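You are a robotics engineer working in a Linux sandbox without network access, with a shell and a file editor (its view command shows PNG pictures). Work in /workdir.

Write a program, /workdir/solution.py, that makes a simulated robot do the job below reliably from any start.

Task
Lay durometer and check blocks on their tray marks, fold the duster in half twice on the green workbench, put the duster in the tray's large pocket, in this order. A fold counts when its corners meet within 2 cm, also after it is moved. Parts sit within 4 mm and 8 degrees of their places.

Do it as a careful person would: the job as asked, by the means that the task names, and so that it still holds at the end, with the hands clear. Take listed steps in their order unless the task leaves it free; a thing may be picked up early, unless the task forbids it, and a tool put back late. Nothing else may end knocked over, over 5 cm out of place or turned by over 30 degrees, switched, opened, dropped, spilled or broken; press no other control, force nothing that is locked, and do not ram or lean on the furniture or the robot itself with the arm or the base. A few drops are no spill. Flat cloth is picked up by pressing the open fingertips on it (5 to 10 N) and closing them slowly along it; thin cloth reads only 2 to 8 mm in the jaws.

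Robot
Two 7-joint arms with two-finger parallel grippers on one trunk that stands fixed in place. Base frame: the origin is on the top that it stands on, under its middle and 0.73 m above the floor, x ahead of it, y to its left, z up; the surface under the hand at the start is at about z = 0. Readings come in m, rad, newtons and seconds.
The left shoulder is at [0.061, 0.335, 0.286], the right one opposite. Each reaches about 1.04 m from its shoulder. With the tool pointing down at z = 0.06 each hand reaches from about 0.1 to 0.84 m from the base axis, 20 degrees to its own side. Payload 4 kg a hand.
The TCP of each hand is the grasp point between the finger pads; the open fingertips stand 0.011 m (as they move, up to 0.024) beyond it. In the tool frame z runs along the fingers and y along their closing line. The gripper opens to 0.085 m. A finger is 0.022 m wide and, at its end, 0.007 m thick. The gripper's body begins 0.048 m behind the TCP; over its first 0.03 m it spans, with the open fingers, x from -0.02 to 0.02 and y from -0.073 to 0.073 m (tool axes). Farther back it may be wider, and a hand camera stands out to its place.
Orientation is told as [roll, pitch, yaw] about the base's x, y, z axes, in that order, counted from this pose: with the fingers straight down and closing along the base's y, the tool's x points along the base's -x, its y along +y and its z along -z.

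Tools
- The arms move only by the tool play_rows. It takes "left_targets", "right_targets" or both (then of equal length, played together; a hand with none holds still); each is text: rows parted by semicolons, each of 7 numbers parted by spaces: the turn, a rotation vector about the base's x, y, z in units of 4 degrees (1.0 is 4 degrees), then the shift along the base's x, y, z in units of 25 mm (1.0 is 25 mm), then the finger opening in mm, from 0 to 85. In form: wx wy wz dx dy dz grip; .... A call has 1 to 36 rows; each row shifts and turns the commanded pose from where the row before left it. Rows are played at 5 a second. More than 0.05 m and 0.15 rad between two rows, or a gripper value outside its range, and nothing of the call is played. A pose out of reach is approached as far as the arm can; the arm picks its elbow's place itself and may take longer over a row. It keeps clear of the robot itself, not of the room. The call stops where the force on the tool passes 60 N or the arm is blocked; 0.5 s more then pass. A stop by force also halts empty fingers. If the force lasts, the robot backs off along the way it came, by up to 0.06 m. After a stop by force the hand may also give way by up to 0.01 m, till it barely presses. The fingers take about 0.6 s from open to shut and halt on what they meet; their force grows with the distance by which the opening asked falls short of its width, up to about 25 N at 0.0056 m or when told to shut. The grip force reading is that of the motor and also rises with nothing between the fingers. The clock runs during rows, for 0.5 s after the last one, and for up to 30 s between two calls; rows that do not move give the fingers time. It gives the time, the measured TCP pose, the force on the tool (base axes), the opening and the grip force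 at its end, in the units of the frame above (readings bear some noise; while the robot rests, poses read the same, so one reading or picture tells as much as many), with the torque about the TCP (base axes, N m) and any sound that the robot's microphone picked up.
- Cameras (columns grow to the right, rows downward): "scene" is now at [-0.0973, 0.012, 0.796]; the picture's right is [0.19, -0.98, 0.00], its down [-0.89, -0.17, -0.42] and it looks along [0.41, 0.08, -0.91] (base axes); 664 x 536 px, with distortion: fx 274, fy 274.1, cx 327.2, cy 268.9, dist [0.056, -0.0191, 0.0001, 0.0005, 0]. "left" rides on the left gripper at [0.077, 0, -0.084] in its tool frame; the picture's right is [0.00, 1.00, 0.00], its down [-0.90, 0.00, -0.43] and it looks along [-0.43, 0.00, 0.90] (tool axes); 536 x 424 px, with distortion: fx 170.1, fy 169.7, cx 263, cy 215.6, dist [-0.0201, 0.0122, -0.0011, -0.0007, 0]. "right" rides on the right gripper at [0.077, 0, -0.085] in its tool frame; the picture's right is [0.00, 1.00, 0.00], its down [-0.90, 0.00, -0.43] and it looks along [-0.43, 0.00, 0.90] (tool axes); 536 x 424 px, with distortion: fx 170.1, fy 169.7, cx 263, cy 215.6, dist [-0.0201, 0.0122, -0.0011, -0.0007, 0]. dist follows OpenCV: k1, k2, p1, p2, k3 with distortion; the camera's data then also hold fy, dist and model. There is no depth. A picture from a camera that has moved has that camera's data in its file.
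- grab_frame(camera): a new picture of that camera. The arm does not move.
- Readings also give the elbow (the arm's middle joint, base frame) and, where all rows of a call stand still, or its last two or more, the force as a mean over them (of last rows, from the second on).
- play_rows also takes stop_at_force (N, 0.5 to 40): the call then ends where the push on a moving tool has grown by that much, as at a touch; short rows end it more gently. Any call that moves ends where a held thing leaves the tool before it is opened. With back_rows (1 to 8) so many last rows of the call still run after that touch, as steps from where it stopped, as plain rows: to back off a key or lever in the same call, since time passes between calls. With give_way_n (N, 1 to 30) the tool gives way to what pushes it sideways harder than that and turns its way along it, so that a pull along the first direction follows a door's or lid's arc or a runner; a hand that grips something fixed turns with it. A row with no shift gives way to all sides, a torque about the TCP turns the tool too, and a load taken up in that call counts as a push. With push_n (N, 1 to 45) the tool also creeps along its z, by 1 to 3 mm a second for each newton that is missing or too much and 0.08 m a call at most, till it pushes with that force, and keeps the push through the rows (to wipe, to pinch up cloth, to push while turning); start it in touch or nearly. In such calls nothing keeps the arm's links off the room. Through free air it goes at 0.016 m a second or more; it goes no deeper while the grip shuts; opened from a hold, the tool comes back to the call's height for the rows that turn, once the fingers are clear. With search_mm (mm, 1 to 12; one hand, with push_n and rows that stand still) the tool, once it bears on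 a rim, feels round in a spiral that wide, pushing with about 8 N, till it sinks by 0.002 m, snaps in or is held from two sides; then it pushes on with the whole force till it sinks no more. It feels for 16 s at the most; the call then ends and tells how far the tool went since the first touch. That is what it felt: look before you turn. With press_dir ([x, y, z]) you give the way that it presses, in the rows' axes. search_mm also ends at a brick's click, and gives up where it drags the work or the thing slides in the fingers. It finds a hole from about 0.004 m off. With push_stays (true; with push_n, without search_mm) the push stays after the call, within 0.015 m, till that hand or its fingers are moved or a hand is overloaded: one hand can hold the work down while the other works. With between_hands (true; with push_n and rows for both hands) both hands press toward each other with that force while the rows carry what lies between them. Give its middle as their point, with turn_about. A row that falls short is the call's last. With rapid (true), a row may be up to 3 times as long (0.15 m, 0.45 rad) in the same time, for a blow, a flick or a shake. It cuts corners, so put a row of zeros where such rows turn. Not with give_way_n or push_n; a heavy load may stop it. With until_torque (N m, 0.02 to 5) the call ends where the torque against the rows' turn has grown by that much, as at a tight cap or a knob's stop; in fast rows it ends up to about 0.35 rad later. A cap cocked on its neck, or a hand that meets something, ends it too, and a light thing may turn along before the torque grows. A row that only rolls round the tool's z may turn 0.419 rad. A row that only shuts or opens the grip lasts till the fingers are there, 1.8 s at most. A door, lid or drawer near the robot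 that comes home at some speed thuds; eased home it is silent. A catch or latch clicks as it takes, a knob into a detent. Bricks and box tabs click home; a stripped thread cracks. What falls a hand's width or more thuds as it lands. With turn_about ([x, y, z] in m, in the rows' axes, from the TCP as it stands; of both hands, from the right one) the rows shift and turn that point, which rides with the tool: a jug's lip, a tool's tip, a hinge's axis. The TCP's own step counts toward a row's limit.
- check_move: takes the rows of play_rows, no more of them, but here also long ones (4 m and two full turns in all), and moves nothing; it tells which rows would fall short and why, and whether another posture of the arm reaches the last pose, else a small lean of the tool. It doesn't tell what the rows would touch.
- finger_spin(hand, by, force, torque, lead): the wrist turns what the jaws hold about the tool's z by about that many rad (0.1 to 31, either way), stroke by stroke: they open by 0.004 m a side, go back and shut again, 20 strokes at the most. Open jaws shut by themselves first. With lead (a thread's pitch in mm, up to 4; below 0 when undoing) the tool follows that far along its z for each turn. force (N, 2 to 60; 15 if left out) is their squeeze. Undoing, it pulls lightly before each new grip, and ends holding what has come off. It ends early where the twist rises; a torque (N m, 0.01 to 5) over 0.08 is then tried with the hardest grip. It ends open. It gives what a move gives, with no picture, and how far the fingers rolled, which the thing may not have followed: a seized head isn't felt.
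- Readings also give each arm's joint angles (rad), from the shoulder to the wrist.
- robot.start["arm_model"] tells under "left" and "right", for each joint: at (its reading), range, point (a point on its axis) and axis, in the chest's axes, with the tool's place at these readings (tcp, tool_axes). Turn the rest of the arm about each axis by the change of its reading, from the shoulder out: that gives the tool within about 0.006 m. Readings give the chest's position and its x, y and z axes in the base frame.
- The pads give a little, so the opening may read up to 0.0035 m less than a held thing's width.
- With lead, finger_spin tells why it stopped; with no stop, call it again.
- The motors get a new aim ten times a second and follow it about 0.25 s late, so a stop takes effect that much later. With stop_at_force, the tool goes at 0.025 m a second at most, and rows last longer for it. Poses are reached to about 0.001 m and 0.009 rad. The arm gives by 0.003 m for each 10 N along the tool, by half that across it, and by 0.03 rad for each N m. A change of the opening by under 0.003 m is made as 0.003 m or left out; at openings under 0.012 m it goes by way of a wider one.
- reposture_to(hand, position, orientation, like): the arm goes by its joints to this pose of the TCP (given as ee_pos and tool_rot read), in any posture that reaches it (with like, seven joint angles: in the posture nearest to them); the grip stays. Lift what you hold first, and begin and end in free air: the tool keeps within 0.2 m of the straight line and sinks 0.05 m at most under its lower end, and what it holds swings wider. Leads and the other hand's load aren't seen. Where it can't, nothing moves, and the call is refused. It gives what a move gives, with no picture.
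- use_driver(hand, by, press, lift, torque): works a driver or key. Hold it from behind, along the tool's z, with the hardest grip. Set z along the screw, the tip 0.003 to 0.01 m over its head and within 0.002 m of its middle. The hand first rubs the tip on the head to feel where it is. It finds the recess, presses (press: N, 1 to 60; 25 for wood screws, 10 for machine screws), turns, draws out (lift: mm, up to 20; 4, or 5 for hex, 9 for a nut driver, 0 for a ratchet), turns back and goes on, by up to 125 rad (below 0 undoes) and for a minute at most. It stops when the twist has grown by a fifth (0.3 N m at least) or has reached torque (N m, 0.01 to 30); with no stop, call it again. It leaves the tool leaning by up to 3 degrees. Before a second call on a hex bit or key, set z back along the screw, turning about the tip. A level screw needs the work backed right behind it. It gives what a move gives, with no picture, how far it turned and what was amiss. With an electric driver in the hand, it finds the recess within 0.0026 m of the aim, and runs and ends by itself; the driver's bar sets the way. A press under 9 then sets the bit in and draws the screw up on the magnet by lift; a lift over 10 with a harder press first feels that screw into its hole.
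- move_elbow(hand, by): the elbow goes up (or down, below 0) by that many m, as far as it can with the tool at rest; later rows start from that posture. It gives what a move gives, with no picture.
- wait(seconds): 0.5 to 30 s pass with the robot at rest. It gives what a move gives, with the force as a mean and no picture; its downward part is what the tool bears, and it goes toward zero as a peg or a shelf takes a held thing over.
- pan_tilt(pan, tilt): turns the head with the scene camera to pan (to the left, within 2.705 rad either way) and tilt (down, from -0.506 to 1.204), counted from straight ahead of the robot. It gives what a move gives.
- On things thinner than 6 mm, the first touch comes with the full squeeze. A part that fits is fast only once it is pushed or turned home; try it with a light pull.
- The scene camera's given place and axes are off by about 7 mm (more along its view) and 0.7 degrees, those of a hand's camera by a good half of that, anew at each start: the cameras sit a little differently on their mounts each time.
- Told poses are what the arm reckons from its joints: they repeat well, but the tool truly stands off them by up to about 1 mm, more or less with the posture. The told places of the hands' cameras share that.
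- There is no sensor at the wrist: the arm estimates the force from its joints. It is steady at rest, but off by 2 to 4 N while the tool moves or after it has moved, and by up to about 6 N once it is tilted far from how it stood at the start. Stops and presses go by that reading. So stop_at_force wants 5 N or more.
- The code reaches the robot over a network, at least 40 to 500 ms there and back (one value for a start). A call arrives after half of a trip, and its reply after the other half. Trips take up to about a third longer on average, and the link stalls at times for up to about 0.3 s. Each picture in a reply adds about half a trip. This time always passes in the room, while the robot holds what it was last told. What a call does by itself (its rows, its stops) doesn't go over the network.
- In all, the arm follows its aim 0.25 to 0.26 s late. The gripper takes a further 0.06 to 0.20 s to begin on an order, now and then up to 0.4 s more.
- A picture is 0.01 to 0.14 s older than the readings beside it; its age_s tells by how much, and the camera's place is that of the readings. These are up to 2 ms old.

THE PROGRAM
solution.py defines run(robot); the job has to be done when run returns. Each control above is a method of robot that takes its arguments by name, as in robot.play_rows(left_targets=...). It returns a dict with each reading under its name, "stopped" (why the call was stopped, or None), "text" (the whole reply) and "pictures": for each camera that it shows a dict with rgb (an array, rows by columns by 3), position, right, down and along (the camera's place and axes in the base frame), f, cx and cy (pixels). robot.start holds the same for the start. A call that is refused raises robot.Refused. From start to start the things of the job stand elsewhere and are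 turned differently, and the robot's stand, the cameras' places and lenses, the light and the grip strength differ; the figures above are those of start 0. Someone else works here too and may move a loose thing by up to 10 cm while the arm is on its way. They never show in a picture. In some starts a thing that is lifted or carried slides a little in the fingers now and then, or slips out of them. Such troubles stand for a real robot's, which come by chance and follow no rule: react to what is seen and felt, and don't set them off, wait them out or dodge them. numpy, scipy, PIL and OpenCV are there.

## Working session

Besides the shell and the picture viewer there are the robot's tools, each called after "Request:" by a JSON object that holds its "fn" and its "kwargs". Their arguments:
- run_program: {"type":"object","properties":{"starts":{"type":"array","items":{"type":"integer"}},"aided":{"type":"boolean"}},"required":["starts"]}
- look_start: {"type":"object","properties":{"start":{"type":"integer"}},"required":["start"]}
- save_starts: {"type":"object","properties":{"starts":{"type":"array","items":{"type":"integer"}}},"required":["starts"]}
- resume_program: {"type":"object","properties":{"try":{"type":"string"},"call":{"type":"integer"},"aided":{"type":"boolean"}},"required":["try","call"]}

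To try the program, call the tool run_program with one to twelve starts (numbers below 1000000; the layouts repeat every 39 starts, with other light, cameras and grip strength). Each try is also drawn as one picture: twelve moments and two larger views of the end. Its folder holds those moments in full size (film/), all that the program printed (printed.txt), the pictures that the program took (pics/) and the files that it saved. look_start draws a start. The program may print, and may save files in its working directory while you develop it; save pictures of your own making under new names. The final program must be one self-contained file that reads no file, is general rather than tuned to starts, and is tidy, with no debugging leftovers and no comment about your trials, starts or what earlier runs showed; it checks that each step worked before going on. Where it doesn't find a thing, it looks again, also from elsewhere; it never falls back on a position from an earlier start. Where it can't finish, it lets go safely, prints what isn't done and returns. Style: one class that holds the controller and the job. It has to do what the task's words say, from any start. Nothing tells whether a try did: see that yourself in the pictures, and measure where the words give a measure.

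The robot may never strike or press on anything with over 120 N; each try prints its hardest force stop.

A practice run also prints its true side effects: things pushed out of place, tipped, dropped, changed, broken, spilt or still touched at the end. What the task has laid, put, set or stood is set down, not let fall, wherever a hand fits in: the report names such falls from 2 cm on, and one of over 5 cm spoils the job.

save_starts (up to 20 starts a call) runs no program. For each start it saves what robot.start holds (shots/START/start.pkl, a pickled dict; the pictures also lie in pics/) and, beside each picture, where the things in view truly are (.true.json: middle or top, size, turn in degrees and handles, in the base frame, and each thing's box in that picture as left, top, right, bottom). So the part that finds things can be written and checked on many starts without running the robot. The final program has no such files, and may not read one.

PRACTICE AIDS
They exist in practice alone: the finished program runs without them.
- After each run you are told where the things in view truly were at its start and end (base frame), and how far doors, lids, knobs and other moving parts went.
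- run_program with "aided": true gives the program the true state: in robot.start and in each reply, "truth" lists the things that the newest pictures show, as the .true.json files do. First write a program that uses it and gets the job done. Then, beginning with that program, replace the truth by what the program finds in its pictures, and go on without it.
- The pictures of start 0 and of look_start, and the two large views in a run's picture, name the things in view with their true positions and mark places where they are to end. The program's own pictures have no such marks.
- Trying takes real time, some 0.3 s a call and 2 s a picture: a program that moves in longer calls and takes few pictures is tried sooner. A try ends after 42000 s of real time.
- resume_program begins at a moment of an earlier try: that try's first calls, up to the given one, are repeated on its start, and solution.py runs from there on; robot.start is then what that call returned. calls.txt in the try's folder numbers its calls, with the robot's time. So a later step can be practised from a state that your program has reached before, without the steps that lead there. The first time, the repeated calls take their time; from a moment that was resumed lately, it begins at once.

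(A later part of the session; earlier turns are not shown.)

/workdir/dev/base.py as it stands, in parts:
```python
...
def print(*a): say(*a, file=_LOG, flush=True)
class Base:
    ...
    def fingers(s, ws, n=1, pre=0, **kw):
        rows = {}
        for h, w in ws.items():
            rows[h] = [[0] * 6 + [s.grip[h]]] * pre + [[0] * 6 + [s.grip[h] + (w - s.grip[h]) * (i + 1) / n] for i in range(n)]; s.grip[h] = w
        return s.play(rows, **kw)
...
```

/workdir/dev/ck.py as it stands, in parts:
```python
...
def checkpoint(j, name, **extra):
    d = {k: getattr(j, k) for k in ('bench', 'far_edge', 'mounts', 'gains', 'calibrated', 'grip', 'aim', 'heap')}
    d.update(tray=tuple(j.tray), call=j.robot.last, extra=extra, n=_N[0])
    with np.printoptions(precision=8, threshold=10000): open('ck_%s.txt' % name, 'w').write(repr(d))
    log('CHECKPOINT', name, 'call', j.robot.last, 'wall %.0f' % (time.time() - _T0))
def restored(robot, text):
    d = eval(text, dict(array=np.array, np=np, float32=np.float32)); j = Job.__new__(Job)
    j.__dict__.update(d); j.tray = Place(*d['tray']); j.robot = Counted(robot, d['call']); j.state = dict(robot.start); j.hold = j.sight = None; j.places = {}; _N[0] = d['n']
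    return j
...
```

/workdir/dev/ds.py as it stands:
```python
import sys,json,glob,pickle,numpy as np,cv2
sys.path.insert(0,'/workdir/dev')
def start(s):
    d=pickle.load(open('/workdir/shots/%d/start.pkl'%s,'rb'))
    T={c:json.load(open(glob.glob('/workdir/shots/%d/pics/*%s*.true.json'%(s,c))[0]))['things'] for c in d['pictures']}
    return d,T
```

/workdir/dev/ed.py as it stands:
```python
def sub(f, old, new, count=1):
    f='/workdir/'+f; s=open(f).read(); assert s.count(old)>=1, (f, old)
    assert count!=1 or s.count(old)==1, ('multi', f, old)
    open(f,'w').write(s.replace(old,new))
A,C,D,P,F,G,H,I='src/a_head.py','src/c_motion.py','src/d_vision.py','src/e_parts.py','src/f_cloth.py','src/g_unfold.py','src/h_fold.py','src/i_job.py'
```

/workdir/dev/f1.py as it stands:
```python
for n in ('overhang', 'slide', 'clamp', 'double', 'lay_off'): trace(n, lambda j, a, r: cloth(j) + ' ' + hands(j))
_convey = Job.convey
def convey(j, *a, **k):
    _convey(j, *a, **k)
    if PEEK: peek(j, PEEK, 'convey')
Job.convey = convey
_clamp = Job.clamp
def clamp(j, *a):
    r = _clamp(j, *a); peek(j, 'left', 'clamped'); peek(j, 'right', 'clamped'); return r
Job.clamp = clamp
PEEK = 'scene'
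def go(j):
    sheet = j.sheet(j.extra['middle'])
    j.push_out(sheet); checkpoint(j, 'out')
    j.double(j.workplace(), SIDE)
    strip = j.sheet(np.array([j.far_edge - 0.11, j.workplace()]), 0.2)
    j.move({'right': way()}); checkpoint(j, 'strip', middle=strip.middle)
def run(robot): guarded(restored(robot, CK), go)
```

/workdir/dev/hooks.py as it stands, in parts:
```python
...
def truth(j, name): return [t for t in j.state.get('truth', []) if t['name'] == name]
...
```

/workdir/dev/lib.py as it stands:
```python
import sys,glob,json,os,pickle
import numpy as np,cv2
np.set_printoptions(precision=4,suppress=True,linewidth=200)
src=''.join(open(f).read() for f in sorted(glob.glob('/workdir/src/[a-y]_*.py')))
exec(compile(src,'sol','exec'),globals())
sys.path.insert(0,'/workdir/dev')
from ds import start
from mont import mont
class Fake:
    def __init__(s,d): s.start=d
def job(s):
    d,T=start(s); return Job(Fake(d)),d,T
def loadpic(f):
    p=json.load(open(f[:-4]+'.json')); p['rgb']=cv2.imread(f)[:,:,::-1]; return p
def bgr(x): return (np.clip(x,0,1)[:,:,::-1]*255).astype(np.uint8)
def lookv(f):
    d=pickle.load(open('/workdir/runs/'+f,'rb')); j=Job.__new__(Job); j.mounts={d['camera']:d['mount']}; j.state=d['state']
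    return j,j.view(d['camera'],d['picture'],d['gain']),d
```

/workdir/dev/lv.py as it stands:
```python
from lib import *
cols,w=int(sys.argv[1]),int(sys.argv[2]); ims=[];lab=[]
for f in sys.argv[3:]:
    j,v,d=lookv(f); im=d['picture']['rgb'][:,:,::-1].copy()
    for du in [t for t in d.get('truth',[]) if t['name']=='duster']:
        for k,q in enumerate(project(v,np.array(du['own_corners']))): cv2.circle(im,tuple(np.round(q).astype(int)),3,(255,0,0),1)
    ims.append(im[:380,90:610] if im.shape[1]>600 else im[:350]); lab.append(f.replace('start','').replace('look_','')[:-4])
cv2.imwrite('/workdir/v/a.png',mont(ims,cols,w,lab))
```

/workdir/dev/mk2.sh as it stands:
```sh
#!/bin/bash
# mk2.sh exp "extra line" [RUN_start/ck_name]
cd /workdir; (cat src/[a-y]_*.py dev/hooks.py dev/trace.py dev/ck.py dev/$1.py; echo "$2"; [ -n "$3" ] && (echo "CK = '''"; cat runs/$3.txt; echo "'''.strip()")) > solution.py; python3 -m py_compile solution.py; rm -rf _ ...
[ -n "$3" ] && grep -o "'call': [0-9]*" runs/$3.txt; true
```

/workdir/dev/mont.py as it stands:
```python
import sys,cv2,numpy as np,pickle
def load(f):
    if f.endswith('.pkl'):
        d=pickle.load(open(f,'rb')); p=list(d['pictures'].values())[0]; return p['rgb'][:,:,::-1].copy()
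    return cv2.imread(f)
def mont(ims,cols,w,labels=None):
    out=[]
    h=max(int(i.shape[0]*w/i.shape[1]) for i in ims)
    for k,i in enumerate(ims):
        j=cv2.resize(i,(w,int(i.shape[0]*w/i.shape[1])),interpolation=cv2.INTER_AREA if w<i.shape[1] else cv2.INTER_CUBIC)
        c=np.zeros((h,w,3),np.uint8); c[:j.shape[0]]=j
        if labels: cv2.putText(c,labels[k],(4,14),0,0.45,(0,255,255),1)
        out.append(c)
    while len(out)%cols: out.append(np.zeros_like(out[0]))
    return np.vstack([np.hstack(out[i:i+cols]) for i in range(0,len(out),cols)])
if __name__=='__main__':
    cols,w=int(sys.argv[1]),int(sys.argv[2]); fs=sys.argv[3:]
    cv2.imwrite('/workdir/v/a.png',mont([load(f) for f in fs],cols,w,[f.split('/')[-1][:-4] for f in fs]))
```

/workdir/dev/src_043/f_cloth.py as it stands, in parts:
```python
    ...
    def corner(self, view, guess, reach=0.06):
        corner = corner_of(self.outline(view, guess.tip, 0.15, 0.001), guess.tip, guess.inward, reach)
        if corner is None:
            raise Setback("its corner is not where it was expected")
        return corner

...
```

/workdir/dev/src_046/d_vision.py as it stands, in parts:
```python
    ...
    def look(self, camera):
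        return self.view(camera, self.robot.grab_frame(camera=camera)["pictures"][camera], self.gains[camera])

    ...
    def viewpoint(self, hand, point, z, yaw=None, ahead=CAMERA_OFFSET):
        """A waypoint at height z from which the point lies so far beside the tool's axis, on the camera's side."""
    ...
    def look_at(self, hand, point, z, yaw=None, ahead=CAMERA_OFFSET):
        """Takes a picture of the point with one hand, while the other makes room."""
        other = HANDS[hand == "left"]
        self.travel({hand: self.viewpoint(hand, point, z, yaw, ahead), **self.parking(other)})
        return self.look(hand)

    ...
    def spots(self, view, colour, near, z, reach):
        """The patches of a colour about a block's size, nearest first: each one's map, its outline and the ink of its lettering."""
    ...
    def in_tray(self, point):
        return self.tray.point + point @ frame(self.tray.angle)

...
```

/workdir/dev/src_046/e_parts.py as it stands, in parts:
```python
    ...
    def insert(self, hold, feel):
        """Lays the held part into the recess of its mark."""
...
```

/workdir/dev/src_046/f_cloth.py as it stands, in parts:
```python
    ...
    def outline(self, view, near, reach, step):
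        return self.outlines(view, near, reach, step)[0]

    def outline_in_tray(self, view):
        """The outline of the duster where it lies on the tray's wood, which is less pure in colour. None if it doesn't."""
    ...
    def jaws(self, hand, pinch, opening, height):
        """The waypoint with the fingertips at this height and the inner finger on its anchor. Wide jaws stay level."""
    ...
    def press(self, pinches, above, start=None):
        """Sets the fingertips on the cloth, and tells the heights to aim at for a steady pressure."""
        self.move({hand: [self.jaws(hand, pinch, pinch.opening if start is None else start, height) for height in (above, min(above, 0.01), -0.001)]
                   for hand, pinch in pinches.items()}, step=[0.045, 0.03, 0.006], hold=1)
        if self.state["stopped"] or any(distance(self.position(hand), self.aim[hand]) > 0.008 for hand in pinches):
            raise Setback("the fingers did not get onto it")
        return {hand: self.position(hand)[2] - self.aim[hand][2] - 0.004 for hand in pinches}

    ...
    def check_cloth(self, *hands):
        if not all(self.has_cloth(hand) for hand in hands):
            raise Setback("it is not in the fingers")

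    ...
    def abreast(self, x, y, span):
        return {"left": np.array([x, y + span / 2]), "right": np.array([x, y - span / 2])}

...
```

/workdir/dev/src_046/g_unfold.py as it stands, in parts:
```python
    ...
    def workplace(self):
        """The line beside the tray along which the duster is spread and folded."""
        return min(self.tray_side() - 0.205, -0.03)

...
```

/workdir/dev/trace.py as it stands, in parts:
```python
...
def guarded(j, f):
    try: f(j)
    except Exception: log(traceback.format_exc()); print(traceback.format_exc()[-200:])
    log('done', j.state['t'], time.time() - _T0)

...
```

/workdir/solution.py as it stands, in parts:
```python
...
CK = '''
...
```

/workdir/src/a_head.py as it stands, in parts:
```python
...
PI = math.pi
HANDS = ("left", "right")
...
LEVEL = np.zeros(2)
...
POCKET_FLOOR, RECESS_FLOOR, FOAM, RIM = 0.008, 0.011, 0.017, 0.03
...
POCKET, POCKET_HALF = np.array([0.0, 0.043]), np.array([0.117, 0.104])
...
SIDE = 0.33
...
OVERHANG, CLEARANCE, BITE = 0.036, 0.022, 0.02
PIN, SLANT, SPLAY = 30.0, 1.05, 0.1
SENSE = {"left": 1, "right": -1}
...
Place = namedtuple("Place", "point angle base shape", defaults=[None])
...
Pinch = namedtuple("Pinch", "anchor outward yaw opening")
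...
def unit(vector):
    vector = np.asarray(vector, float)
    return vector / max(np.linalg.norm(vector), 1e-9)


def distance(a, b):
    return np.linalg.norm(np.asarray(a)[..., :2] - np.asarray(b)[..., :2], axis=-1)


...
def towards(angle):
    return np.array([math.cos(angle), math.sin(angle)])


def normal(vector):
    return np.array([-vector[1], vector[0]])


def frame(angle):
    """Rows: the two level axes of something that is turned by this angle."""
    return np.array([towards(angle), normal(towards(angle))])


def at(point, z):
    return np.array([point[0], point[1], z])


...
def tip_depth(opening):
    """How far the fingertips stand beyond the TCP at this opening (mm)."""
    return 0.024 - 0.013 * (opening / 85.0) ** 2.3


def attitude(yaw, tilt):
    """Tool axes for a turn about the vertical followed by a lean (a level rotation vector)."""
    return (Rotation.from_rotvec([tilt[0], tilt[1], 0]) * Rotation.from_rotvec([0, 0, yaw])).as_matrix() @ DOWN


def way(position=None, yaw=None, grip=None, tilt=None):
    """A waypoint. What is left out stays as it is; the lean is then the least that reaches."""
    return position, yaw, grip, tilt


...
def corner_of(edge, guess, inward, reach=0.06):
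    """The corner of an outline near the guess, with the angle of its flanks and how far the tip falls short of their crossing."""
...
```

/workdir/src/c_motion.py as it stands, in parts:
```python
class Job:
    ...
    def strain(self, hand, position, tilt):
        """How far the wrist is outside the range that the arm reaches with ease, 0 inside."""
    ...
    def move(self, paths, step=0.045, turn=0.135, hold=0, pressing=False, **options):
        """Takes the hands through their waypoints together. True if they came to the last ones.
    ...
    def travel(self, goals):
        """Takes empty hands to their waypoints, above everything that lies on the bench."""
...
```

View /workdir/v/a.png

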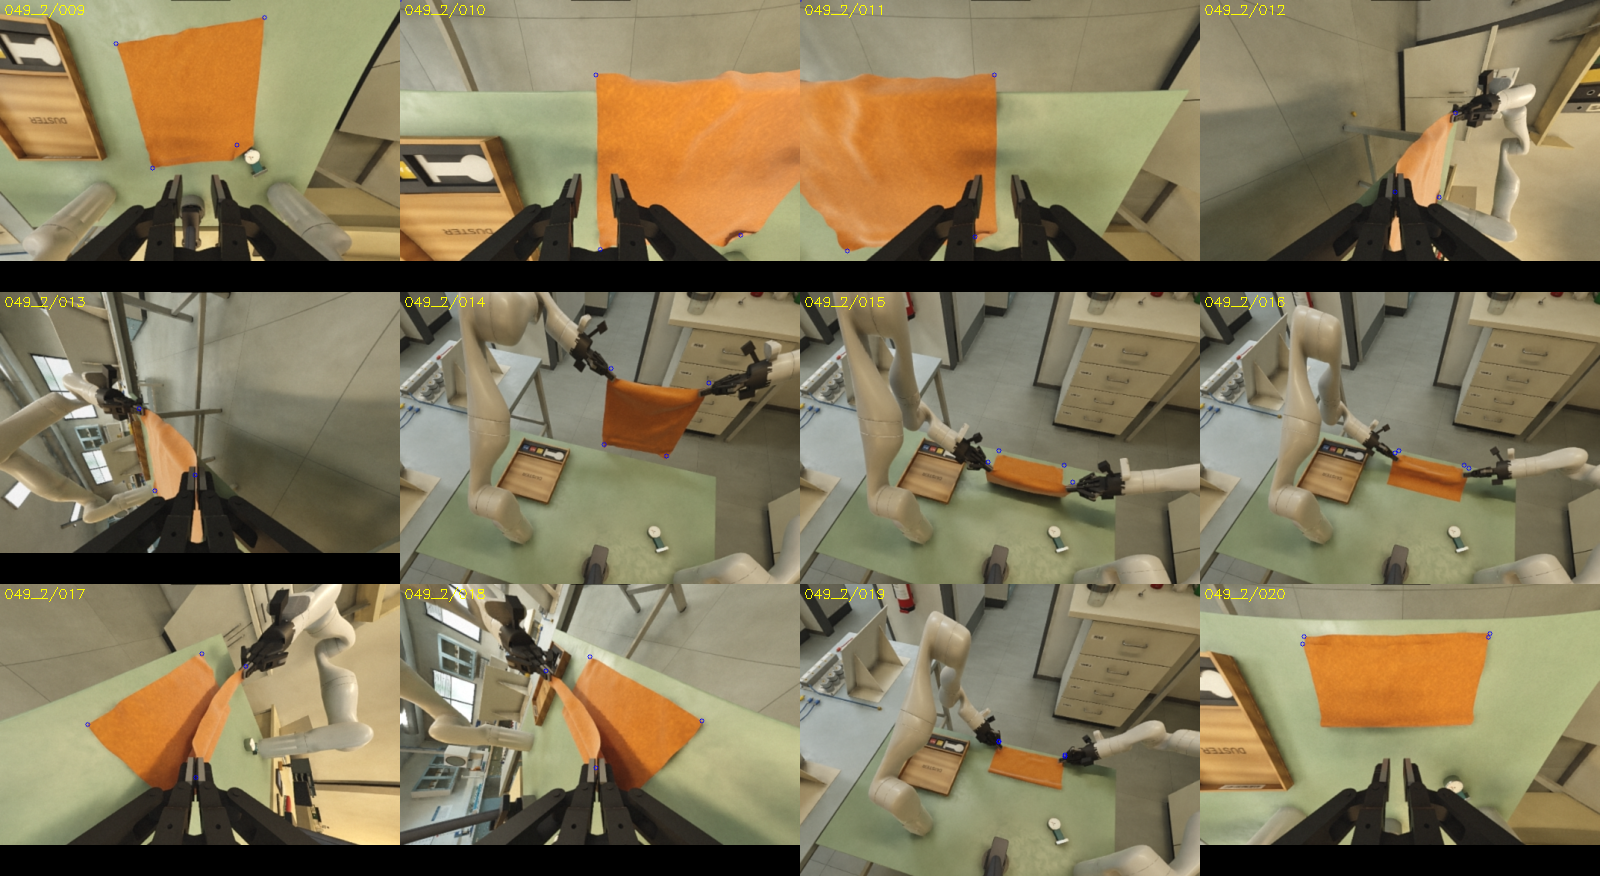

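```bash
cd /workdir; cat > src/h_clamp.py <<'E'

    # ---------------------------------------------- holding the duster's faces

    def slide(self, spots, *stations):
        """Presses on the duster at the spots and takes it along. A station tells where their middle is then, and how far it has turned."""
        middle, opening = np.mean(list(spots.values()), axis=0), 60.0 / len(spots)

        def pins(centre, turn, height):
            return {hand: Pinch(centre + (spot - middle) @ frame(turn), LEVEL, PI + turn - stations[-1][1] / 2, opening) for hand, spot in spots.items()}

        self.travel({hand: self.jaws(hand, pin, opening, 0.04) for hand, pin in pins(middle, 0.0, 0).items()})
        heights = self.press(pins(middle, 0.0, 0), 0.02)
        path = [(pins(*station, 0), 0.002) for station in stations] + [(pins(*stations[-1], 0), lift) for lift in (0.003, 0.012, 0.05)]
        self.move({hand: [self.jaws(hand, pin[hand], opening, heights[hand] + lift) for pin, lift in path] for hand in spots}, step=0.02, pressing=True)

    def sideways(self, hand, tip, slant, opening=0.0, roll=0.0):
        """The waypoint of a hand that points in from its own side, with the lower fingertip at this place. Aloft it swings so as to reach."""
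        for splay in sorted(SPLAY + np.linspace(-0.6, 0.6, 13), key=lambda angle: abs(angle - SPLAY)):
            tilt, yaw = -slant * normal(towards(-SENSE[hand] * (PI / 2 + splay))), PI - SENSE[hand] * (splay + roll)
            axes = attitude(yaw, tilt)
            position = tip + axes[:, 1] * SENSE[hand] * opening / 2000 - axes[:, 2] * tip_depth(opening)
            if tip[0] > self.far_edge and tip[2] < 0.1 or self.strain(hand, position, tilt) == 0:
                break
        return way(position, yaw, opening, tilt)

    def overhang(self, hand, guess):
        """Where the duster's side crosses the bench's far edge, and how far it reaches beyond."""
        view = self.look(hand)
        edge = self.outline(view, guess, 0.12, 0.001)
        side = np.median([SENSE[hand] * (SENSE[hand] * edge[np.abs(edge[:, 0] - self.far_edge - ahead) < 0.002, 1]).max()
                          for ahead in np.arange(-0.008, 0.009, 0.004)])
        return side, edge[np.abs(edge[:, 1] - side) < 0.02, 0].max() - self.far_edge

    def clamp(self, y, width):
        """Takes the two corners that hang over the bench's far edge by their faces. Tells how far each stands out beyond the fingers."""
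        guesses = self.abreast(self.far_edge, y, width)
        self.travel({hand: self.viewpoint(hand, point, 0.09, PI) for hand, point in self.abreast(self.far_edge + 0.1, y, max(width, 0.2)).items()})
        corners = {hand: self.overhang(hand, guesses[hand]) for hand in HANDS}
        path = [(-0.03, 0.05, 60.0), (-0.02, -0.032, 60.0), (BITE, -0.032, 60.0), (BITE, -0.014, 60.0), (BITE, -0.004, 44.0), (BITE, -0.002, 28.0),
                (BITE, -0.001, 14.0), (BITE, 0.0, 0.0)]
        self.move({hand: [self.sideways(hand, np.array([self.far_edge + CLEARANCE, side - SENSE[hand] * inside, z]), SLANT, opening)
                          for inside, z, opening in path] for hand, (side, _) in corners.items()}, step=[0.045, 0.03, 0.02, 0.01, 0.006, 0.006, 0.006, 0.006], hold=2)
        self.check_cloth(*HANDS)
        return corners["left"][0] - corners["right"][0] - 2 * BITE - 0.002, {hand: corners[hand][1] - CLEARANCE for hand in HANDS}

    def clamped(self, points, height, roll, slant=SLANT):
        return {hand: self.sideways(hand, at(point, height), slant, 0.0, roll) for hand, point in points.items()}

    def lay_off(self, points, height, slant, opening):
        """Opens the fingers and draws them out sideways from under the corners."""
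        self.move({hand: [self.sideways(hand, at(point + (0.0, SENSE[hand] * out), height + rise), slant, opening)
                          for out, rise in ((0.0, 0.0), (0.0, 0.0), (0.028, 0.004), (0.035, 0.05))]
                   for hand, point in points.items()}, step=0.012)

    def push_out(self, sheet, hands):
        """Slides the duster until its far side hangs over the bench's edge."""
        middle = (sheet.corners[0].tip + sheet.corners[3].tip) / 2 - 0.06 * towards(sheet.angle)
        aside = (len(hands) - 1) * (sheet.half[1] - 0.05) * normal(towards(sheet.angle))
        self.slide({hand: middle + SENSE[hand] * aside for hand in hands}, (np.array([self.far_edge + OVERHANG - 0.06, self.workplace()]), -sheet.angle))

    def turn_out(self, strip):
        """Turns the strip by a quarter, so that its right end hangs over the bench's edge."""
        aside, beyond = (strip.half[1] - 0.06) * normal(towards(strip.angle)), OVERHANG - strip.half[1]
        self.slide({hand: strip.middle + SENSE[hand] * aside for hand in HANDS},
                   *[(np.array([self.far_edge + ahead, self.workplace()]), turn - strip.angle)
                     for ahead, turn in ((-0.17, 0.3), (-0.19, 0.65), (-0.195, 1.0), (-0.18, 1.3), (-0.16, PI / 2), (beyond, PI / 2))])

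    def double(self, width, opening):
        """Hangs the duster up by its far corners, lays its lower half down, and the upper half back onto it."""
        y = self.workplace()
        span, excess = self.clamp(y, width)

        def station(ahead, height, roll):
            return self.clamped(self.abreast(self.far_edge + ahead, y, span), height, roll)

        self.convey(station(0.025, 0.04, 0.3), station(0.035, 0.2, 1.0), station(0.05, 0.345, 1.2), hold=2)
        self.convey(station(0.05, 0.25, 1.2), station(-0.07, 0.175, 1.3), station(-0.225, 0.15, 1.3))
        self.convey(station(-0.17, 0.14, 1.1), station(-0.10, 0.078, 0.5), step=0.025)
        corners = {}
        for hand, guess in self.abreast(self.far_edge - 0.025, y, width).items():
            corners[hand] = corner_of(self.outline(self.look(hand), guess, 0.12, 0.001), guess, unit((-1, -SENSE[hand])))
        points = {hand: corner.tip - (excess[hand] - 0.003, SENSE[hand] * BITE) for hand, corner in corners.items()}
        middle = (points["left"] + points["right"]) / 2
        points = {hand: middle + unit(point - middle) * min(distance(point, middle), span / 2) for hand, point in points.items()}
        self.convey(self.clamped({hand: point - (0.015, 0.0) for hand, point in points.items()}, 0.025, 0.15, 0.85), self.clamped(points, 0.01, 0.0, 0.8), step=0.015)
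        self.lay_off(points, 0.01, 0.8, opening)
        return corners

    def lift_in(self):
        """Hangs the folded duster up by its far corners and lays it into the pocket."""
        span, excess = self.clamp(self.workplace(), SIDE / 2)
        x, y = self.in_tray(POCKET)
        self.convey(self.clamped(self.abreast(self.far_edge + 0.025, self.workplace(), span), 0.04, 0.3),
                    self.clamped(self.abreast(self.far_edge - 0.03, self.workplace(), span), 0.2, 1.1, 0.8),
                    self.clamped(self.abreast(x - 0.07, y, span), 0.22, 1.2, 0.8), hold=2)
        points = {hand: point - (excess[hand], 0.0) for hand, point in self.abreast(x + SIDE / 4, y, span).items()}
        self.convey(self.clamped(self.abreast(x - 0.085, y, span), 0.17, 1.2, 0.8), self.clamped(self.abreast(x - 0.01, y, span), 0.1, 0.7, 0.7),
                    self.clamped(points, POCKET_FLOOR + 0.012, 0.0, 0.55), step=0.025)
        self.lay_off(points, POCKET_FLOOR + 0.012, 0.55, 22.0)
E
cd dev; python3 - <<'E'
from ed import *
sub(A,'PIN, SLANT, SPLAY = 30.0, 1.05, 0.1','SLANT, SPLAY = 1.05, 0.1')
E
sed -i '/^def go/,$d' f1.py; cat >> f1.py <<'E'
def first(j):
    sheet = j.sheet(j.extra['middle'])
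    j.push_out(sheet, HANDS); checkpoint(j, 'out')
    j.double(SIDE, 14.0)
    strip = j.sheet(np.array([j.far_edge - 0.11, j.workplace()]), 0.2)
    j.move({'right': way()}); checkpoint(j, 'strip', middle=strip.middle)
    second(j, strip)
def second(j, strip=None):
    strip = strip or j.sheet(j.extra['middle'], 0.2)
    j.turn_out(strip); checkpoint(j, 'turned')
    j.double(SIDE / 2, 18.0)
    packet = j.sheet(np.array([j.far_edge - 0.11, j.workplace()]), 0.15)
    j.move({'right': way()}); checkpoint(j, 'packet', middle=packet.middle)
    third(j, packet)
def third(j, packet=None):
    packet = packet or j.sheet(j.extra['middle'], 0.15)
    j.push_out(packet, ['right'])
    t = truth(j, 'wooden kit tray')
    if t: j.tray = Place(np.array(t[0]['centre'][:2]), PI / 2, 0.0)
    j.lift_in()
    j.outline_in_tray(j.look_at('left', j.in_tray(POCKET), 0.2, ahead=0.06))
def run(robot): guarded(restored(robot, CK), STAGE)
E
./mk2.sh f1 "STAGE = second" 049_start2/ck_strip
```

```text
'call': 71
```

Request:
{"fn": "resume_program", "kwargs": {"try": "049_start2", "call": 71, "aided": true}}

```text
start 2: the program ran to its end; ended at 263 s after 41 calls; force stops 0; side effects: hk yellow on the floor; hk red on the floor; hk blue on the floor; picture: runs/050_start2/film.png
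truly, at the start (base frame, m): dial durometer middle [0.191, -0.134, 0.012], turned -142.0 degrees; check block middle [0.419, -0.275, 0.01], turned 104.0 degrees; check block middle [0.329, -0.188, 0.01], turned -104.0 degrees; check block middle [0.331, -0.252, 0.01], turned -56.0 degrees; duster middle [0.338, 0.043, 0.019], its own corners [[0.427, 0.015, 0.016], [0.369, 0.114, 0.001], [0.335, 0.111, 0.022], [0.277, -0.044, 0.001]], 27% lying open; green workbench top [0.22, 0.133, 0.0], turned 90.0 degrees; tray's large pocket top [0.317, 0.395, 0.008], turned 90.0 degrees; wooden kit tray middle [0.36, 0.395, 0.015], turned 90.0 degrees
truly, at the end (base frame, m): dial durometer middle [0.191, -0.204, 0.012], turned -147.0 degrees; check block middle [0.504, -0.485, -0.715], turned 120.0 degrees; check block middle [0.065, -1.173, -0.72], turned -81.0 degrees; check block middle [-0.39, -0.458, -0.72], turned 16.0 degrees; duster middle [0.322, 0.395, 0.016], its own corners [[0.405, 0.481, 0.013], [0.38, 0.485, 0.015], [0.39, 0.483, 0.015], [0.334, 0.347, 0.009]], 25% lying open; green workbench top [0.22, 0.133, 0.0], turned 90.0 degrees; tray's large pocket top [0.317, 0.395, 0.008], turned 90.0 degrees; wooden kit tray middle [0.36, 0.395, 0.015], turned 90.0 degrees
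```

```bash
cd /workdir; cut -c1-300 runs/050_start2/log.txt | sed 's/ F\[[^]]*\]//g'; cd dev; python3 lv.py 4 400 $(ls ../runs/050_start2/look_*.pkl | tail -20| sed 's#../runs/##')
```

```text
181 sheet [[0.465, -0.03] 0.2000] -> S((464 -31) (166 331) a1 b(7 2 2 4) E0.51) view21 (546 132 1) (549 -191 5) (544 -191 4) (535 137 4) open 0.52 top 0.016 gaps 21(-5 0 -1) 30(-11 5 3) max 12
192 slide [{l:[0.462, 0.075] r:[0.466, -0.136]} [[0.39, -0.03] 0.2817] [[0.37, -0.03] 0.6317] [[0.365, -0.03] 0.9817] [[0.38, -0.03] 1.2817] [[0.4, -0.03] 1.5525] [[0.43, -0.03] 1.5525]] -> None view21 (269 57 2) (590 51 -9) (590 46 -6) (265 46 4) open 0.51 top 0.016 l(324 -29 73) w29.4 
CHECKPOINT turned call 76 wall 365
196 overhang [left [0.56, 0.053]] -> [0.0525 0.0350] view22 (269 57 2) (590 51 -9) (590 46 -6) (265 46 4) open 0.51 top 0.016 l(584 70 90) w29.4 r(584 -130 90) w29.4
196 overhang [right [0.56, -0.112]] -> [-0.1135 0.0380] view23 (269 57 2) (590 51 -9) (590 46 -6) (265 46 4) open 0.51 top 0.016 l(584 70 90) w29.4 r(584 -130 90) w29.4
203 clamp [-0.0300 0.1650] -> [0.1240 {l:0.0130 r:0.0160}] view23 (269 57 2) (592 49 15) (592 46 14) (265 46 4) open 0.5 top 0.016 l(584 51 16) w1.9 r(583 -112 17) w1.9
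203 peek clamped view24 (269 57 2) (592 49 15) (592 46 14) (265 46 4) open 0.5 top 0.016  gaps 21(0 -3 -1) 30(-4 -11 2) max 11 l(584 51 16) w1.9 r(583 -112 17) w1.9
203 peek clamped view25 (269 57 2) (592 49 15) (592 46 14) (265 46 4) open 0.5 top 0.016  gaps 21(0 -3 -1) 30(-4 -11 2) max 11 l(584 51 16) w1.9 r(583 -112 17) w1.9
207 peek convey view26 (620 54 37) (614 46 360) (613 44 357) (593 41 26) open 0.06 top 0.363  gaps 21(-1 -2 -3) 30(-27 -13 -11) max 31 l(612 51 353) w1.9 r(612 -112 352) w1.9
211 peek convey view27 (519 74 4) (338 47 170) (337 45 166) (533 58 1) open 0.33 top 0.174  gaps 21(-1 -2 -4) 30(14 -16 -3) max 21 l(336 53 162) w1.9 r(338 -113 162) w1.9
214 peek convey view28 (519 74 4) (470 50 92) (468 47 91) (533 58 1) open 0.27 top 0.095  gaps 21(-2 -3 -1) 30(14 -16 -3) max 21 l(462 54 89) w1.9 r(462 -112 90) w1.9
218 peek convey view31 (539 72 8) (519 67 27) (519 63 25) (551 54 1) open 0.24 top 0.03  gaps 10(-20 -5 19) 20(-20 -9 17) 21(0 -4 -2) 30(12 -18 -7) 31(32 -13 -26) 32(32 -9 -24) max 43 l(511 67 28) w1.9 r(528 -86 28) w1.9
221 lay_off [{l:[0.509, 0.052] r:[0.528, -0.07]} 0.0100 0.8000 18.0000] -> None view31 (553 48 4) (536 53 8) (539 52 6) (562 23 1) open 0.26 top 0.027 l(509 104 81) w17.9 r(533 -121 81) w17.9
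221 double [0.1650 18.0000] -> {l:C(519 73 in-129 a84 b15) r:C(542 -91 in140 a91 b1)} view31 (553 48 4) (536 53 8) (539 52 6) (562 23 1) open 0.26 top 0.027 l(509 104 81) w17.9 r(533 -121 81) w17.9
225 sheet [[0.45, -0.03] 0.1500] -> S((470 -28) (165 171) a-4 b(9 3 6 1) E0.26) view32 (553 48 4) (536 53 8) (539 52 6) (562 23 1) open 0.26 top 0.027 gaps 10(-17 5 4) 20(-14 4 2) 21(3 -1 -2) 30(9 -25 -3) 31(26 -30 -7) 32(23 -29 -5) max 40
CHECKPOINT packet call 96 wall 617
232 slide [{r:[0.492, -0.029]} [[0.536, -0.03] 0.0616]] -> None view32 (591 53 -1) (564 54 8) (578 55 3) (600 28 -10) open 0.25 top 0.025 l(421 439 220) w17.9 r(535 -30 68) w60.5
235 overhang [left [0.56, 0.053]] -> [0.0555 0.0330] view33 (591 53 -1) (564 54 8) (578 55 3) (600 28 -10) open 0.25 top 0.025 l(583 70 89) w17.9 r(583 -131 90) w60.5
235 overhang [right [0.56, -0.112]] -> [-0.1185 0.0410] view34 (591 53 -1) (564 54 8) (578 55 3) (600 28 -10) open 0.25 top 0.025 l(583 70 89) w17.9 r(583 -131 90) w60.5
242 clamp [-0.0300 0.1650] -> [0.1320 {l:0.0110 r:0.0190}] view34 (590 51 16) (566 54 16) (581 54 17) (603 27 -2) open 0.25 top 0.024 l(584 54 18) w2.6 r(584 -115 17) w3.2
242 peek clamped view35 (590 51 16) (566 54 16) (581 54 17) (603 27 -2) open 0.25 top 0.024  gaps 10(-24 3 0) 20(-9 3 1) 21(15 0 1) 30(13 -24 -18) 31(37 -27 -18) 32(22 -27 -19) max 49 l(584 54 18) w2.6 r(584 -115 17) w3.2
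242 peek clamped view36 (590 51 16) (566 54 16) (581 54 17) (603 27 -2) open 0.25 top 0.024  gaps 10(-24 3 0) 20(-9 3 1) 21(15 0 1) 30(13 -24 -18) 31(37 -27 -18) 32(22 -27 -19) max 49 l(584 54 18) w2.6 r(584 -115 17) w3.2
249 peek convey view37 (249 468 235) (241 485 217) (245 478 229) (297 400 128) open 0.12 top 0.238  gaps 10(-8 17 -18) 20(-4 10 -6) 21(4 -7 12) max 26 l(247 476 231) w1.9 r(248 313 233) w2.9
253 peek convey view38 (396 469 38) (370 472 39) (386 471 40) (333 347 9) open 0.23 top 0.044  gaps 10(-26 3 1) 20(-10 2 2) 21(16 -1 1) max 26 l(390 471 40) w2.6 r(382 318 42) w3.2
256 lay_off [{l:[0.388, 0.461] r:[0.38, 0.329]} 0.0200 0.5500 22.0000] -> None view38 (405 481 13) (380 485 15) (390 483 15) (334 347 9) open 0.25 top 0.034 l(390 506 96) w22.4 r(382 284 92) w22.4
262 outline_in_tray [view39] -> E0.24 view39 (405 481 13) (380 485 15) (390 483 15) (334 347 9) open 0.25 top 0.034 gaps 10(-25 4 2) 20(-15 2 2) 21(10 -2 0) max 25 S((324 395) (151 172) a-3 b(2 10 8 3) E0.24) out -0.016
done 262.1 819.3844578266144
```

View /workdir/v/a.png

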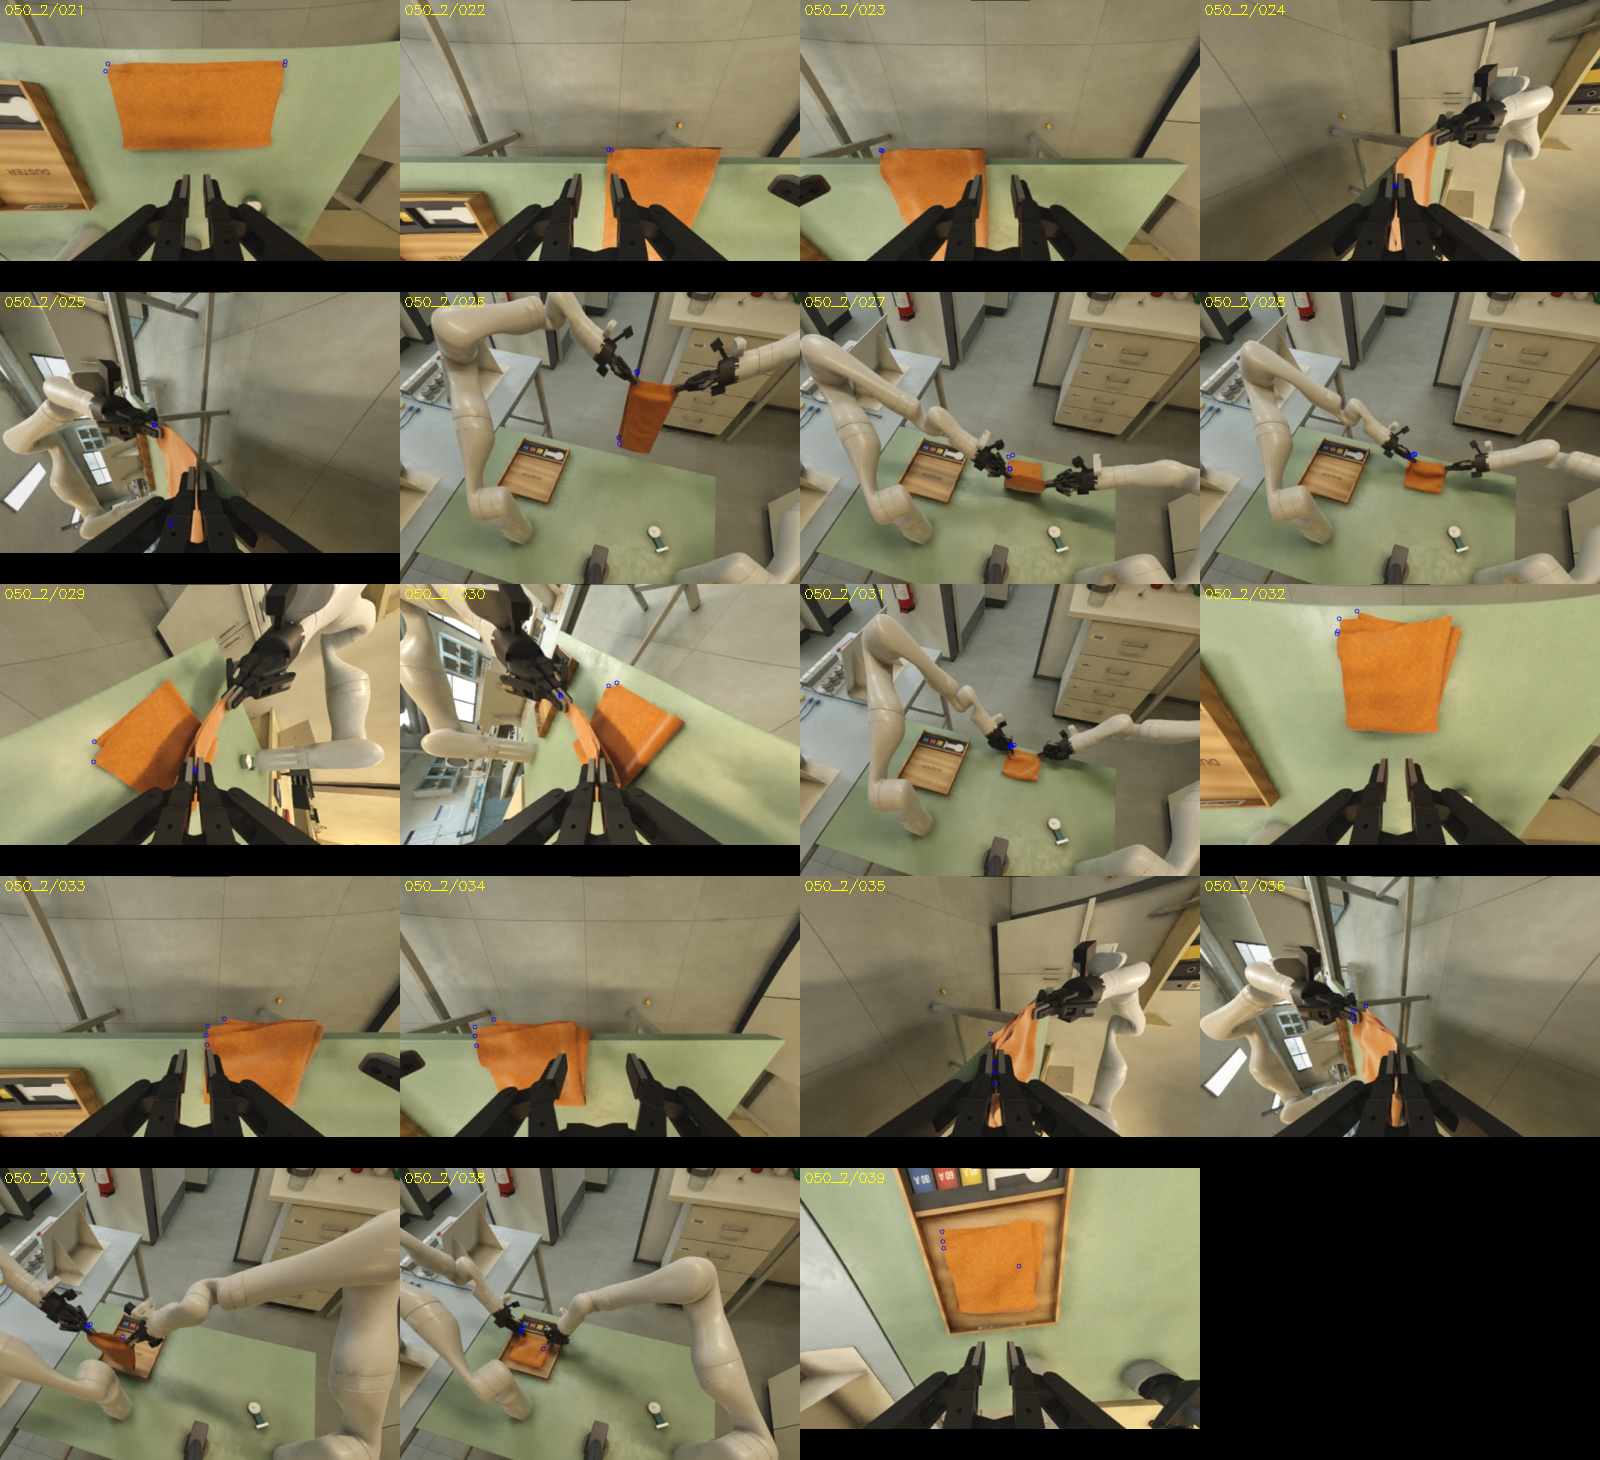

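```bash
cd /workdir/dev; cat > kin.py <<'E'
from lib import *
j0,d0,_=job(3); M=d0['arm_model']; CH=np.array([0,0,.2859])
def fk(h,q):
    m=M[h]; R=np.eye(3); t=np.zeros(3); ax=[]; pt=[]
    for J,a in zip(m['joints'],q):
        p=R@np.array(J['point'])+t; u=R@np.array(J['axis']); ax.append(u); pt.append(p)
        Rk=Rotation.from_rotvec(u*(a-J['at'])).as_matrix(); R=Rk@R; t=Rk@(t-p)+p
    tcp=R@np.array(m['tcp'])+t; A=R@np.array(m['tool_axes']).T
    Jm=np.array([np.r_[np.cross(u,tcp-p),u] for u,p in zip(ax,pt)]).T
    return tcp+CH,A,Jm
def follow(h,q,a,b,n=25):
    q=np.array(q,float)
    for x in np.linspace(a,b,n)[1:]:
        for _ in range(3):
            p,A,Jm=fk(h,q); e=np.r_[x[:3]-p,Rotation.from_matrix(attitude(x[3],x[4:])@A.T).as_rotvec()]
            q+=Jm.T@np.linalg.solve(Jm@Jm.T+1e-4*np.eye(6),e)
    return q,np.linalg.norm(e)
def vec(w): return np.r_[w[0],w[1],w[3]]
E
python3 - <<'E'
import sys; sys.path.insert(0,'/workdir/dev')
from kin import *
print({k:(v if k!='joints' else v[:1]) for k,v in M['left'].items()})
p,A,_=fk('left',[-0.24, 1.23, -0.38, 1.45, -0.75, 1.02, 0.87]); print(p,A)
j=j0
Q={.51:dict(left=[-0.24, 1.23, -0.38, 1.45, -0.75, 1.02, 0.87],right=[-0.36, 1.3, -0.61, 1.45, -0.52, 0.92, 0.71]),.61:dict(left=[0.19, 1.4, -0.1, 0.89, -1.06, 1.19, 0.64],right=[-0.5, 1.52, -0.8, 0.83, -0.11, 1.41, 0.49])}
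def S(h,tip,slant,roll,splay):
    tilt, yaw = -slant * normal(towards(-SENSE[h] * (PI / 2 + splay))), PI - SENSE[h] * (splay + roll)
    return np.r_[tip-attitude(yaw,tilt)[:,2]*.024,yaw,tilt]
for e,y in ((.51,-.03),(.51,-.15),(.61,-.03),(.61,-.15),(.56,-.2)):
  j.far_edge=e
  for back in (.28,.18):
   for slant,roll,splay in ((.6,2.6,.1),(.6,2.6,.5),(.8,2.4,.1),(.8,2.4,.5),(.8,2.4,-.3)):
    out=[]
    for h in HANDS:
        yy=y+SENSE[h]*.0625; q=Q[.51 if e<.55 else .61][h]; p,A,_=fk(h,q)
        a=S(h,np.array([e+.02,yy,0]),1.05,0,.1); s0=a.copy(); s0[:3]=p; q,_=follow(h,q,s0,a)
        b=S(h,np.array([e-back+.15,yy,.16]),1.0,1.4,splay); q,_=follow(h,q,a,b)
        c=S(h,np.array([e-back,yy,.01]),slant,roll,splay); q,er=follow(h,q,b,c)
        out.append('%s q4 %.2f q6 %.2f q7 %.2f st %.3f'%(h[0],q[3],q[5],q[6],j.strain(h,c[:3],c[4:])))
    print(e,y,back,(slant,roll,splay),*out)
E
```

```text
{'at': [0.82641, 0.64403, 0.06824, 0.80913, -0.04049, 1.68896, 2.36457], 'range': [[-3.05433, 3.05433], [-2.19911, 2.19911], [-3.05433, 3.05433], [0.03491, 2.53073], [-3.05433, 3.05433], [-2.04204, 2.04204], [-3.05433, 3.05433]], 'point': [[0.06, 0.33, -0.1283], [0.064, 0.3336, 0.0], [0.1542, 0.2451, 0.1683], [0.2354, 0.1476, 0.3363], [0.3785, -0.0021, 0.3607], [0.4534, -0.0759, 0.3732], [0.4534, -0.076, 0.2058]], 'axis': [[0.0, 0.0, -1.0], [0.7355, 0.6775, 0.0], [0.4068, -0.4416, 0.7997], [0.6969, 0.716, 0.0409], [0.7082, -0.696, 0.1184], [0.7009, 0.7133, 0.0007], [0.0008, 0.0001, -1.0]], 'slides': [False, False, False, False, False, False, False], 'tcp': [0.4535, -0.076, 0.0637], 'tool_axes': [[-1.0, -0.0004, -0.0008], [-0.0004, 1.0, 0.0001], [0.0008, 0.0001, -1.0]]}Traceback (most recent call last):
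  File "<stdin>", line 4, in <module>
  File "/workdir/dev/kin.py", line 5, in fk
    for J,a in zip(m['joints'],q):
                   ~^^^^^^^^^^
KeyError: 'joints'
```

```bash
cd /workdir/dev; python3 - <<'E'
s=open('kin.py').read()
s=s.replace("for J,a in zip(m['joints'],q):","for J,a in zip([dict(point=p,axis=u,at=t) for p,u,t in zip(m['point'],m['axis'],m['at'])],q):")
open('kin.py','w').write(s)
E
cat > k2.py <<'E'
from kin import *
j=j0
Q={.51:dict(left=[-0.24, 1.23, -0.38, 1.45, -0.75, 1.02, 0.87],right=[-0.36, 1.3, -0.61, 1.45, -0.52, 0.92, 0.71]),.61:dict(left=[0.19, 1.4, -0.1, 0.89, -1.06, 1.19, 0.64],right=[-0.5, 1.52, -0.8, 0.83, -0.11, 1.41, 0.49])}
def S(h,tip,slant,roll,splay):
    tilt, yaw = -slant * normal(towards(-SENSE[h] * (PI / 2 + splay))), PI - SENSE[h] * (splay + roll)
    return np.r_[tip-attitude(yaw,tilt)[:,2]*.024,yaw,tilt]
if __name__=='__main__':
 print(fk('left',Q[.51]['left'])[0])
 for e,y in ((.51,-.03),(.51,-.15),(.61,-.03),(.61,-.15),(.56,-.2)):
  j.far_edge=e
  for back in (.28,.18):
   for slant,roll,splay in ((.6,2.6,.1),(.6,2.6,.5),(.8,2.4,.1),(.8,2.4,.5)):
    out=[]
    for h in HANDS:
        yy=y+SENSE[h]*.0625; q=Q[.51 if e<.55 else .61][h]; p,A,_=fk(h,q)
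        a=S(h,np.array([e+.02,yy,0]),1.05,0,.1); s0=a.copy(); s0[:3]=p; q,_=follow(h,q,s0,a)
        b=S(h,np.array([e-back+.15,yy,.16]),1.0,1.4,splay); q,_=follow(h,q,a,b)
        c=S(h,np.array([e-back,yy,.01]),slant,roll,splay); q,er=follow(h,q,b,c)
        out.append('%s q4 %.2f q7 %.2f st %.3f'%(h[0],q[3],q[6],j.strain(h,c[:3],c[4:])))
    print(e,y,back,(slant,roll,splay),*out)
E
python3 k2.py
```

```text
[0.5325 0.0839 0.0151]
0.51 -0.03 0.28 (0.6, 2.6, 0.1) l q4 2.59 q7 2.56 st 0.042 r q4 2.67 q7 2.23 st 0.066
0.51 -0.03 0.28 (0.6, 2.6, 0.5) l q4 2.36 q7 2.54 st 0.000 r q4 2.42 q7 2.17 st 0.000
0.51 -0.03 0.28 (0.8, 2.4, 0.1) l q4 2.63 q7 2.63 st 0.054 r q4 2.66 q7 2.30 st 0.064
0.51 -0.03 0.28 (0.8, 2.4, 0.5) l q4 2.33 q7 2.62 st 0.000 r q4 2.36 q7 2.25 st 0.000
0.51 -0.03 0.18 (0.6, 2.6, 0.1) l q4 2.30 q7 2.52 st 0.000 r q4 2.35 q7 2.14 st 0.000
0.51 -0.03 0.18 (0.6, 2.6, 0.5) l q4 2.06 q7 2.58 st 0.000 r q4 2.11 q7 2.29 st 0.000
0.51 -0.03 0.18 (0.8, 2.4, 0.1) l q4 2.32 q7 2.61 st 0.000 r q4 2.34 q7 2.21 st 0.000
0.51 -0.03 0.18 (0.8, 2.4, 0.5) l q4 2.01 q7 2.64 st 0.000 r q4 2.04 q7 2.34 st 0.000
0.51 -0.15 0.28 (0.6, 2.6, 0.1) l q4 2.34 q7 2.38 st 0.000 r q4 2.65 q7 2.37 st 0.063
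0.51 -0.15 0.28 (0.6, 2.6, 0.5) l q4 2.13 q7 2.38 st 0.000 r q4 2.44 q7 2.36 st 0.000
0.51 -0.15 0.28 (0.8, 2.4, 0.1) l q4 2.43 q7 2.38 st 0.000 r q4 2.55 q7 2.42 st 0.033
0.51 -0.15 0.28 (0.8, 2.4, 0.5) l q4 2.15 q7 2.48 st 0.000 r q4 2.32 q7 2.44 st 0.000
0.51 -0.15 0.18 (0.6, 2.6, 0.1) l q4 2.11 q7 2.33 st 0.000 r q4 2.34 q7 2.33 st 0.000
0.51 -0.15 0.18 (0.6, 2.6, 0.5) l q4 1.87 q7 2.45 st 0.000 r q4 2.12 q7 2.49 st 0.000
0.51 -0.15 0.18 (0.8, 2.4, 0.1) l q4 2.18 q7 2.42 st 0.000 r q4 2.26 q7 2.40 st 0.000
0.51 -0.15 0.18 (0.8, 2.4, 0.5) l q4 1.87 q7 2.53 st 0.000 r q4 2.01 q7 2.52 st 0.000
0.61 -0.03 0.28 (0.6, 2.6, 0.1) l q4 2.30 q7 3.35 st 0.000 r q4 2.35 q7 1.63 st 0.000
0.61 -0.03 0.28 (0.6, 2.6, 0.5) l q4 2.06 q7 3.09 st 0.000 r q4 2.11 q7 1.94 st 0.000
0.61 -0.03 0.28 (0.8, 2.4, 0.1) l q4 2.32 q7 3.61 st 0.000 r q4 2.34 q7 1.72 st 0.000
0.61 -0.03 0.28 (0.8, 2.4, 0.5) l q4 2.02 q7 3.15 st 0.000 r q4 2.04 q7 2.01 st 0.000
0.61 -0.03 0.18 (0.6, 2.6, 0.1) l q4 2.00 q7 3.06 st 0.000 r q4 2.03 q7 1.78 st 0.000
0.61 -0.03 0.18 (0.6, 2.6, 0.5) l q4 1.73 q7 3.07 st 0.000 r q4 1.77 q7 2.20 st 0.000
0.61 -0.03 0.18 (0.8, 2.4, 0.1) l q4 2.01 q7 3.23 st 0.000 r q4 2.01 q7 1.85 st 0.000
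0.61 -0.03 0.18 (0.8, 2.4, 0.5) l q4 1.68 q7 3.07 st 0.000 r q4 1.69 q7 2.22 st 0.000
0.61 -0.15 0.28 (0.6, 2.6, 0.1) l q4 2.11 q7 3.14 st 0.000 r q4 2.33 q7 1.86 st 0.000
0.61 -0.15 0.28 (0.6, 2.6, 0.5) l q4 1.87 q7 2.91 st 0.000 r q4 2.12 q7 2.19 st 0.000
0.61 -0.15 0.28 (0.8, 2.4, 0.1) l q4 2.19 q7 4.16 st 0.000 r q4 2.26 q7 1.97 st 0.000
0.61 -0.15 0.28 (0.8, 2.4, 0.5) l q4 1.87 q7 3.03 st 0.000 r q4 2.00 q7 2.23 st 0.000
0.61 -0.15 0.18 (0.6, 2.6, 0.1) l q4 1.83 q7 2.85 st 0.000 r q4 2.01 q7 2.04 st 0.000
0.61 -0.15 0.18 (0.6, 2.6, 0.5) l q4 1.56 q7 2.92 st 0.000 r q4 1.78 q7 2.40 st 0.000
0.61 -0.15 0.18 (0.8, 2.4, 0.1) l q4 1.89 q7 3.11 st 0.000 r q4 1.95 q7 2.09 st 0.000
0.61 -0.15 0.18 (0.8, 2.4, 0.5) l q4 1.54 q7 2.96 st 0.000 r q4 1.66 q7 2.39 st 0.000
0.56 -0.2 0.28 (0.6, 2.6, 0.1) l q4 2.12 q7 3.94 st 0.000 r q4 2.43 q7 1.93 st 0.000
0.56 -0.2 0.28 (0.6, 2.6, 0.5) l q4 1.90 q7 2.84 st 0.000 r q4 2.24 q7 2.21 st 0.000
0.56 -0.2 0.28 (0.8, 2.4, 0.1) l q4 2.22 q7 4.10 st 0.000 r q4 2.32 q7 2.05 st 0.000
0.56 -0.2 0.28 (0.8, 2.4, 0.5) l q4 1.92 q7 3.00 st 0.000 r q4 2.11 q7 2.25 st 0.000
0.56 -0.2 0.18 (0.6, 2.6, 0.1) l q4 1.87 q7 2.83 st 0.000 r q4 2.13 q7 2.07 st 0.000
0.56 -0.2 0.18 (0.6, 2.6, 0.5) l q4 1.62 q7 2.83 st 0.000 r q4 1.92 q7 2.38 st 0.000
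0.56 -0.2 0.18 (0.8, 2.4, 0.1) l q4 1.95 q7 3.18 st 0.000 r q4 2.04 q7 2.13 st 0.000
0.56 -0.2 0.18 (0.8, 2.4, 0.5) l q4 1.63 q7 2.91 st 0.000 r q4 1.79 q7 2.38 st 0.000
```

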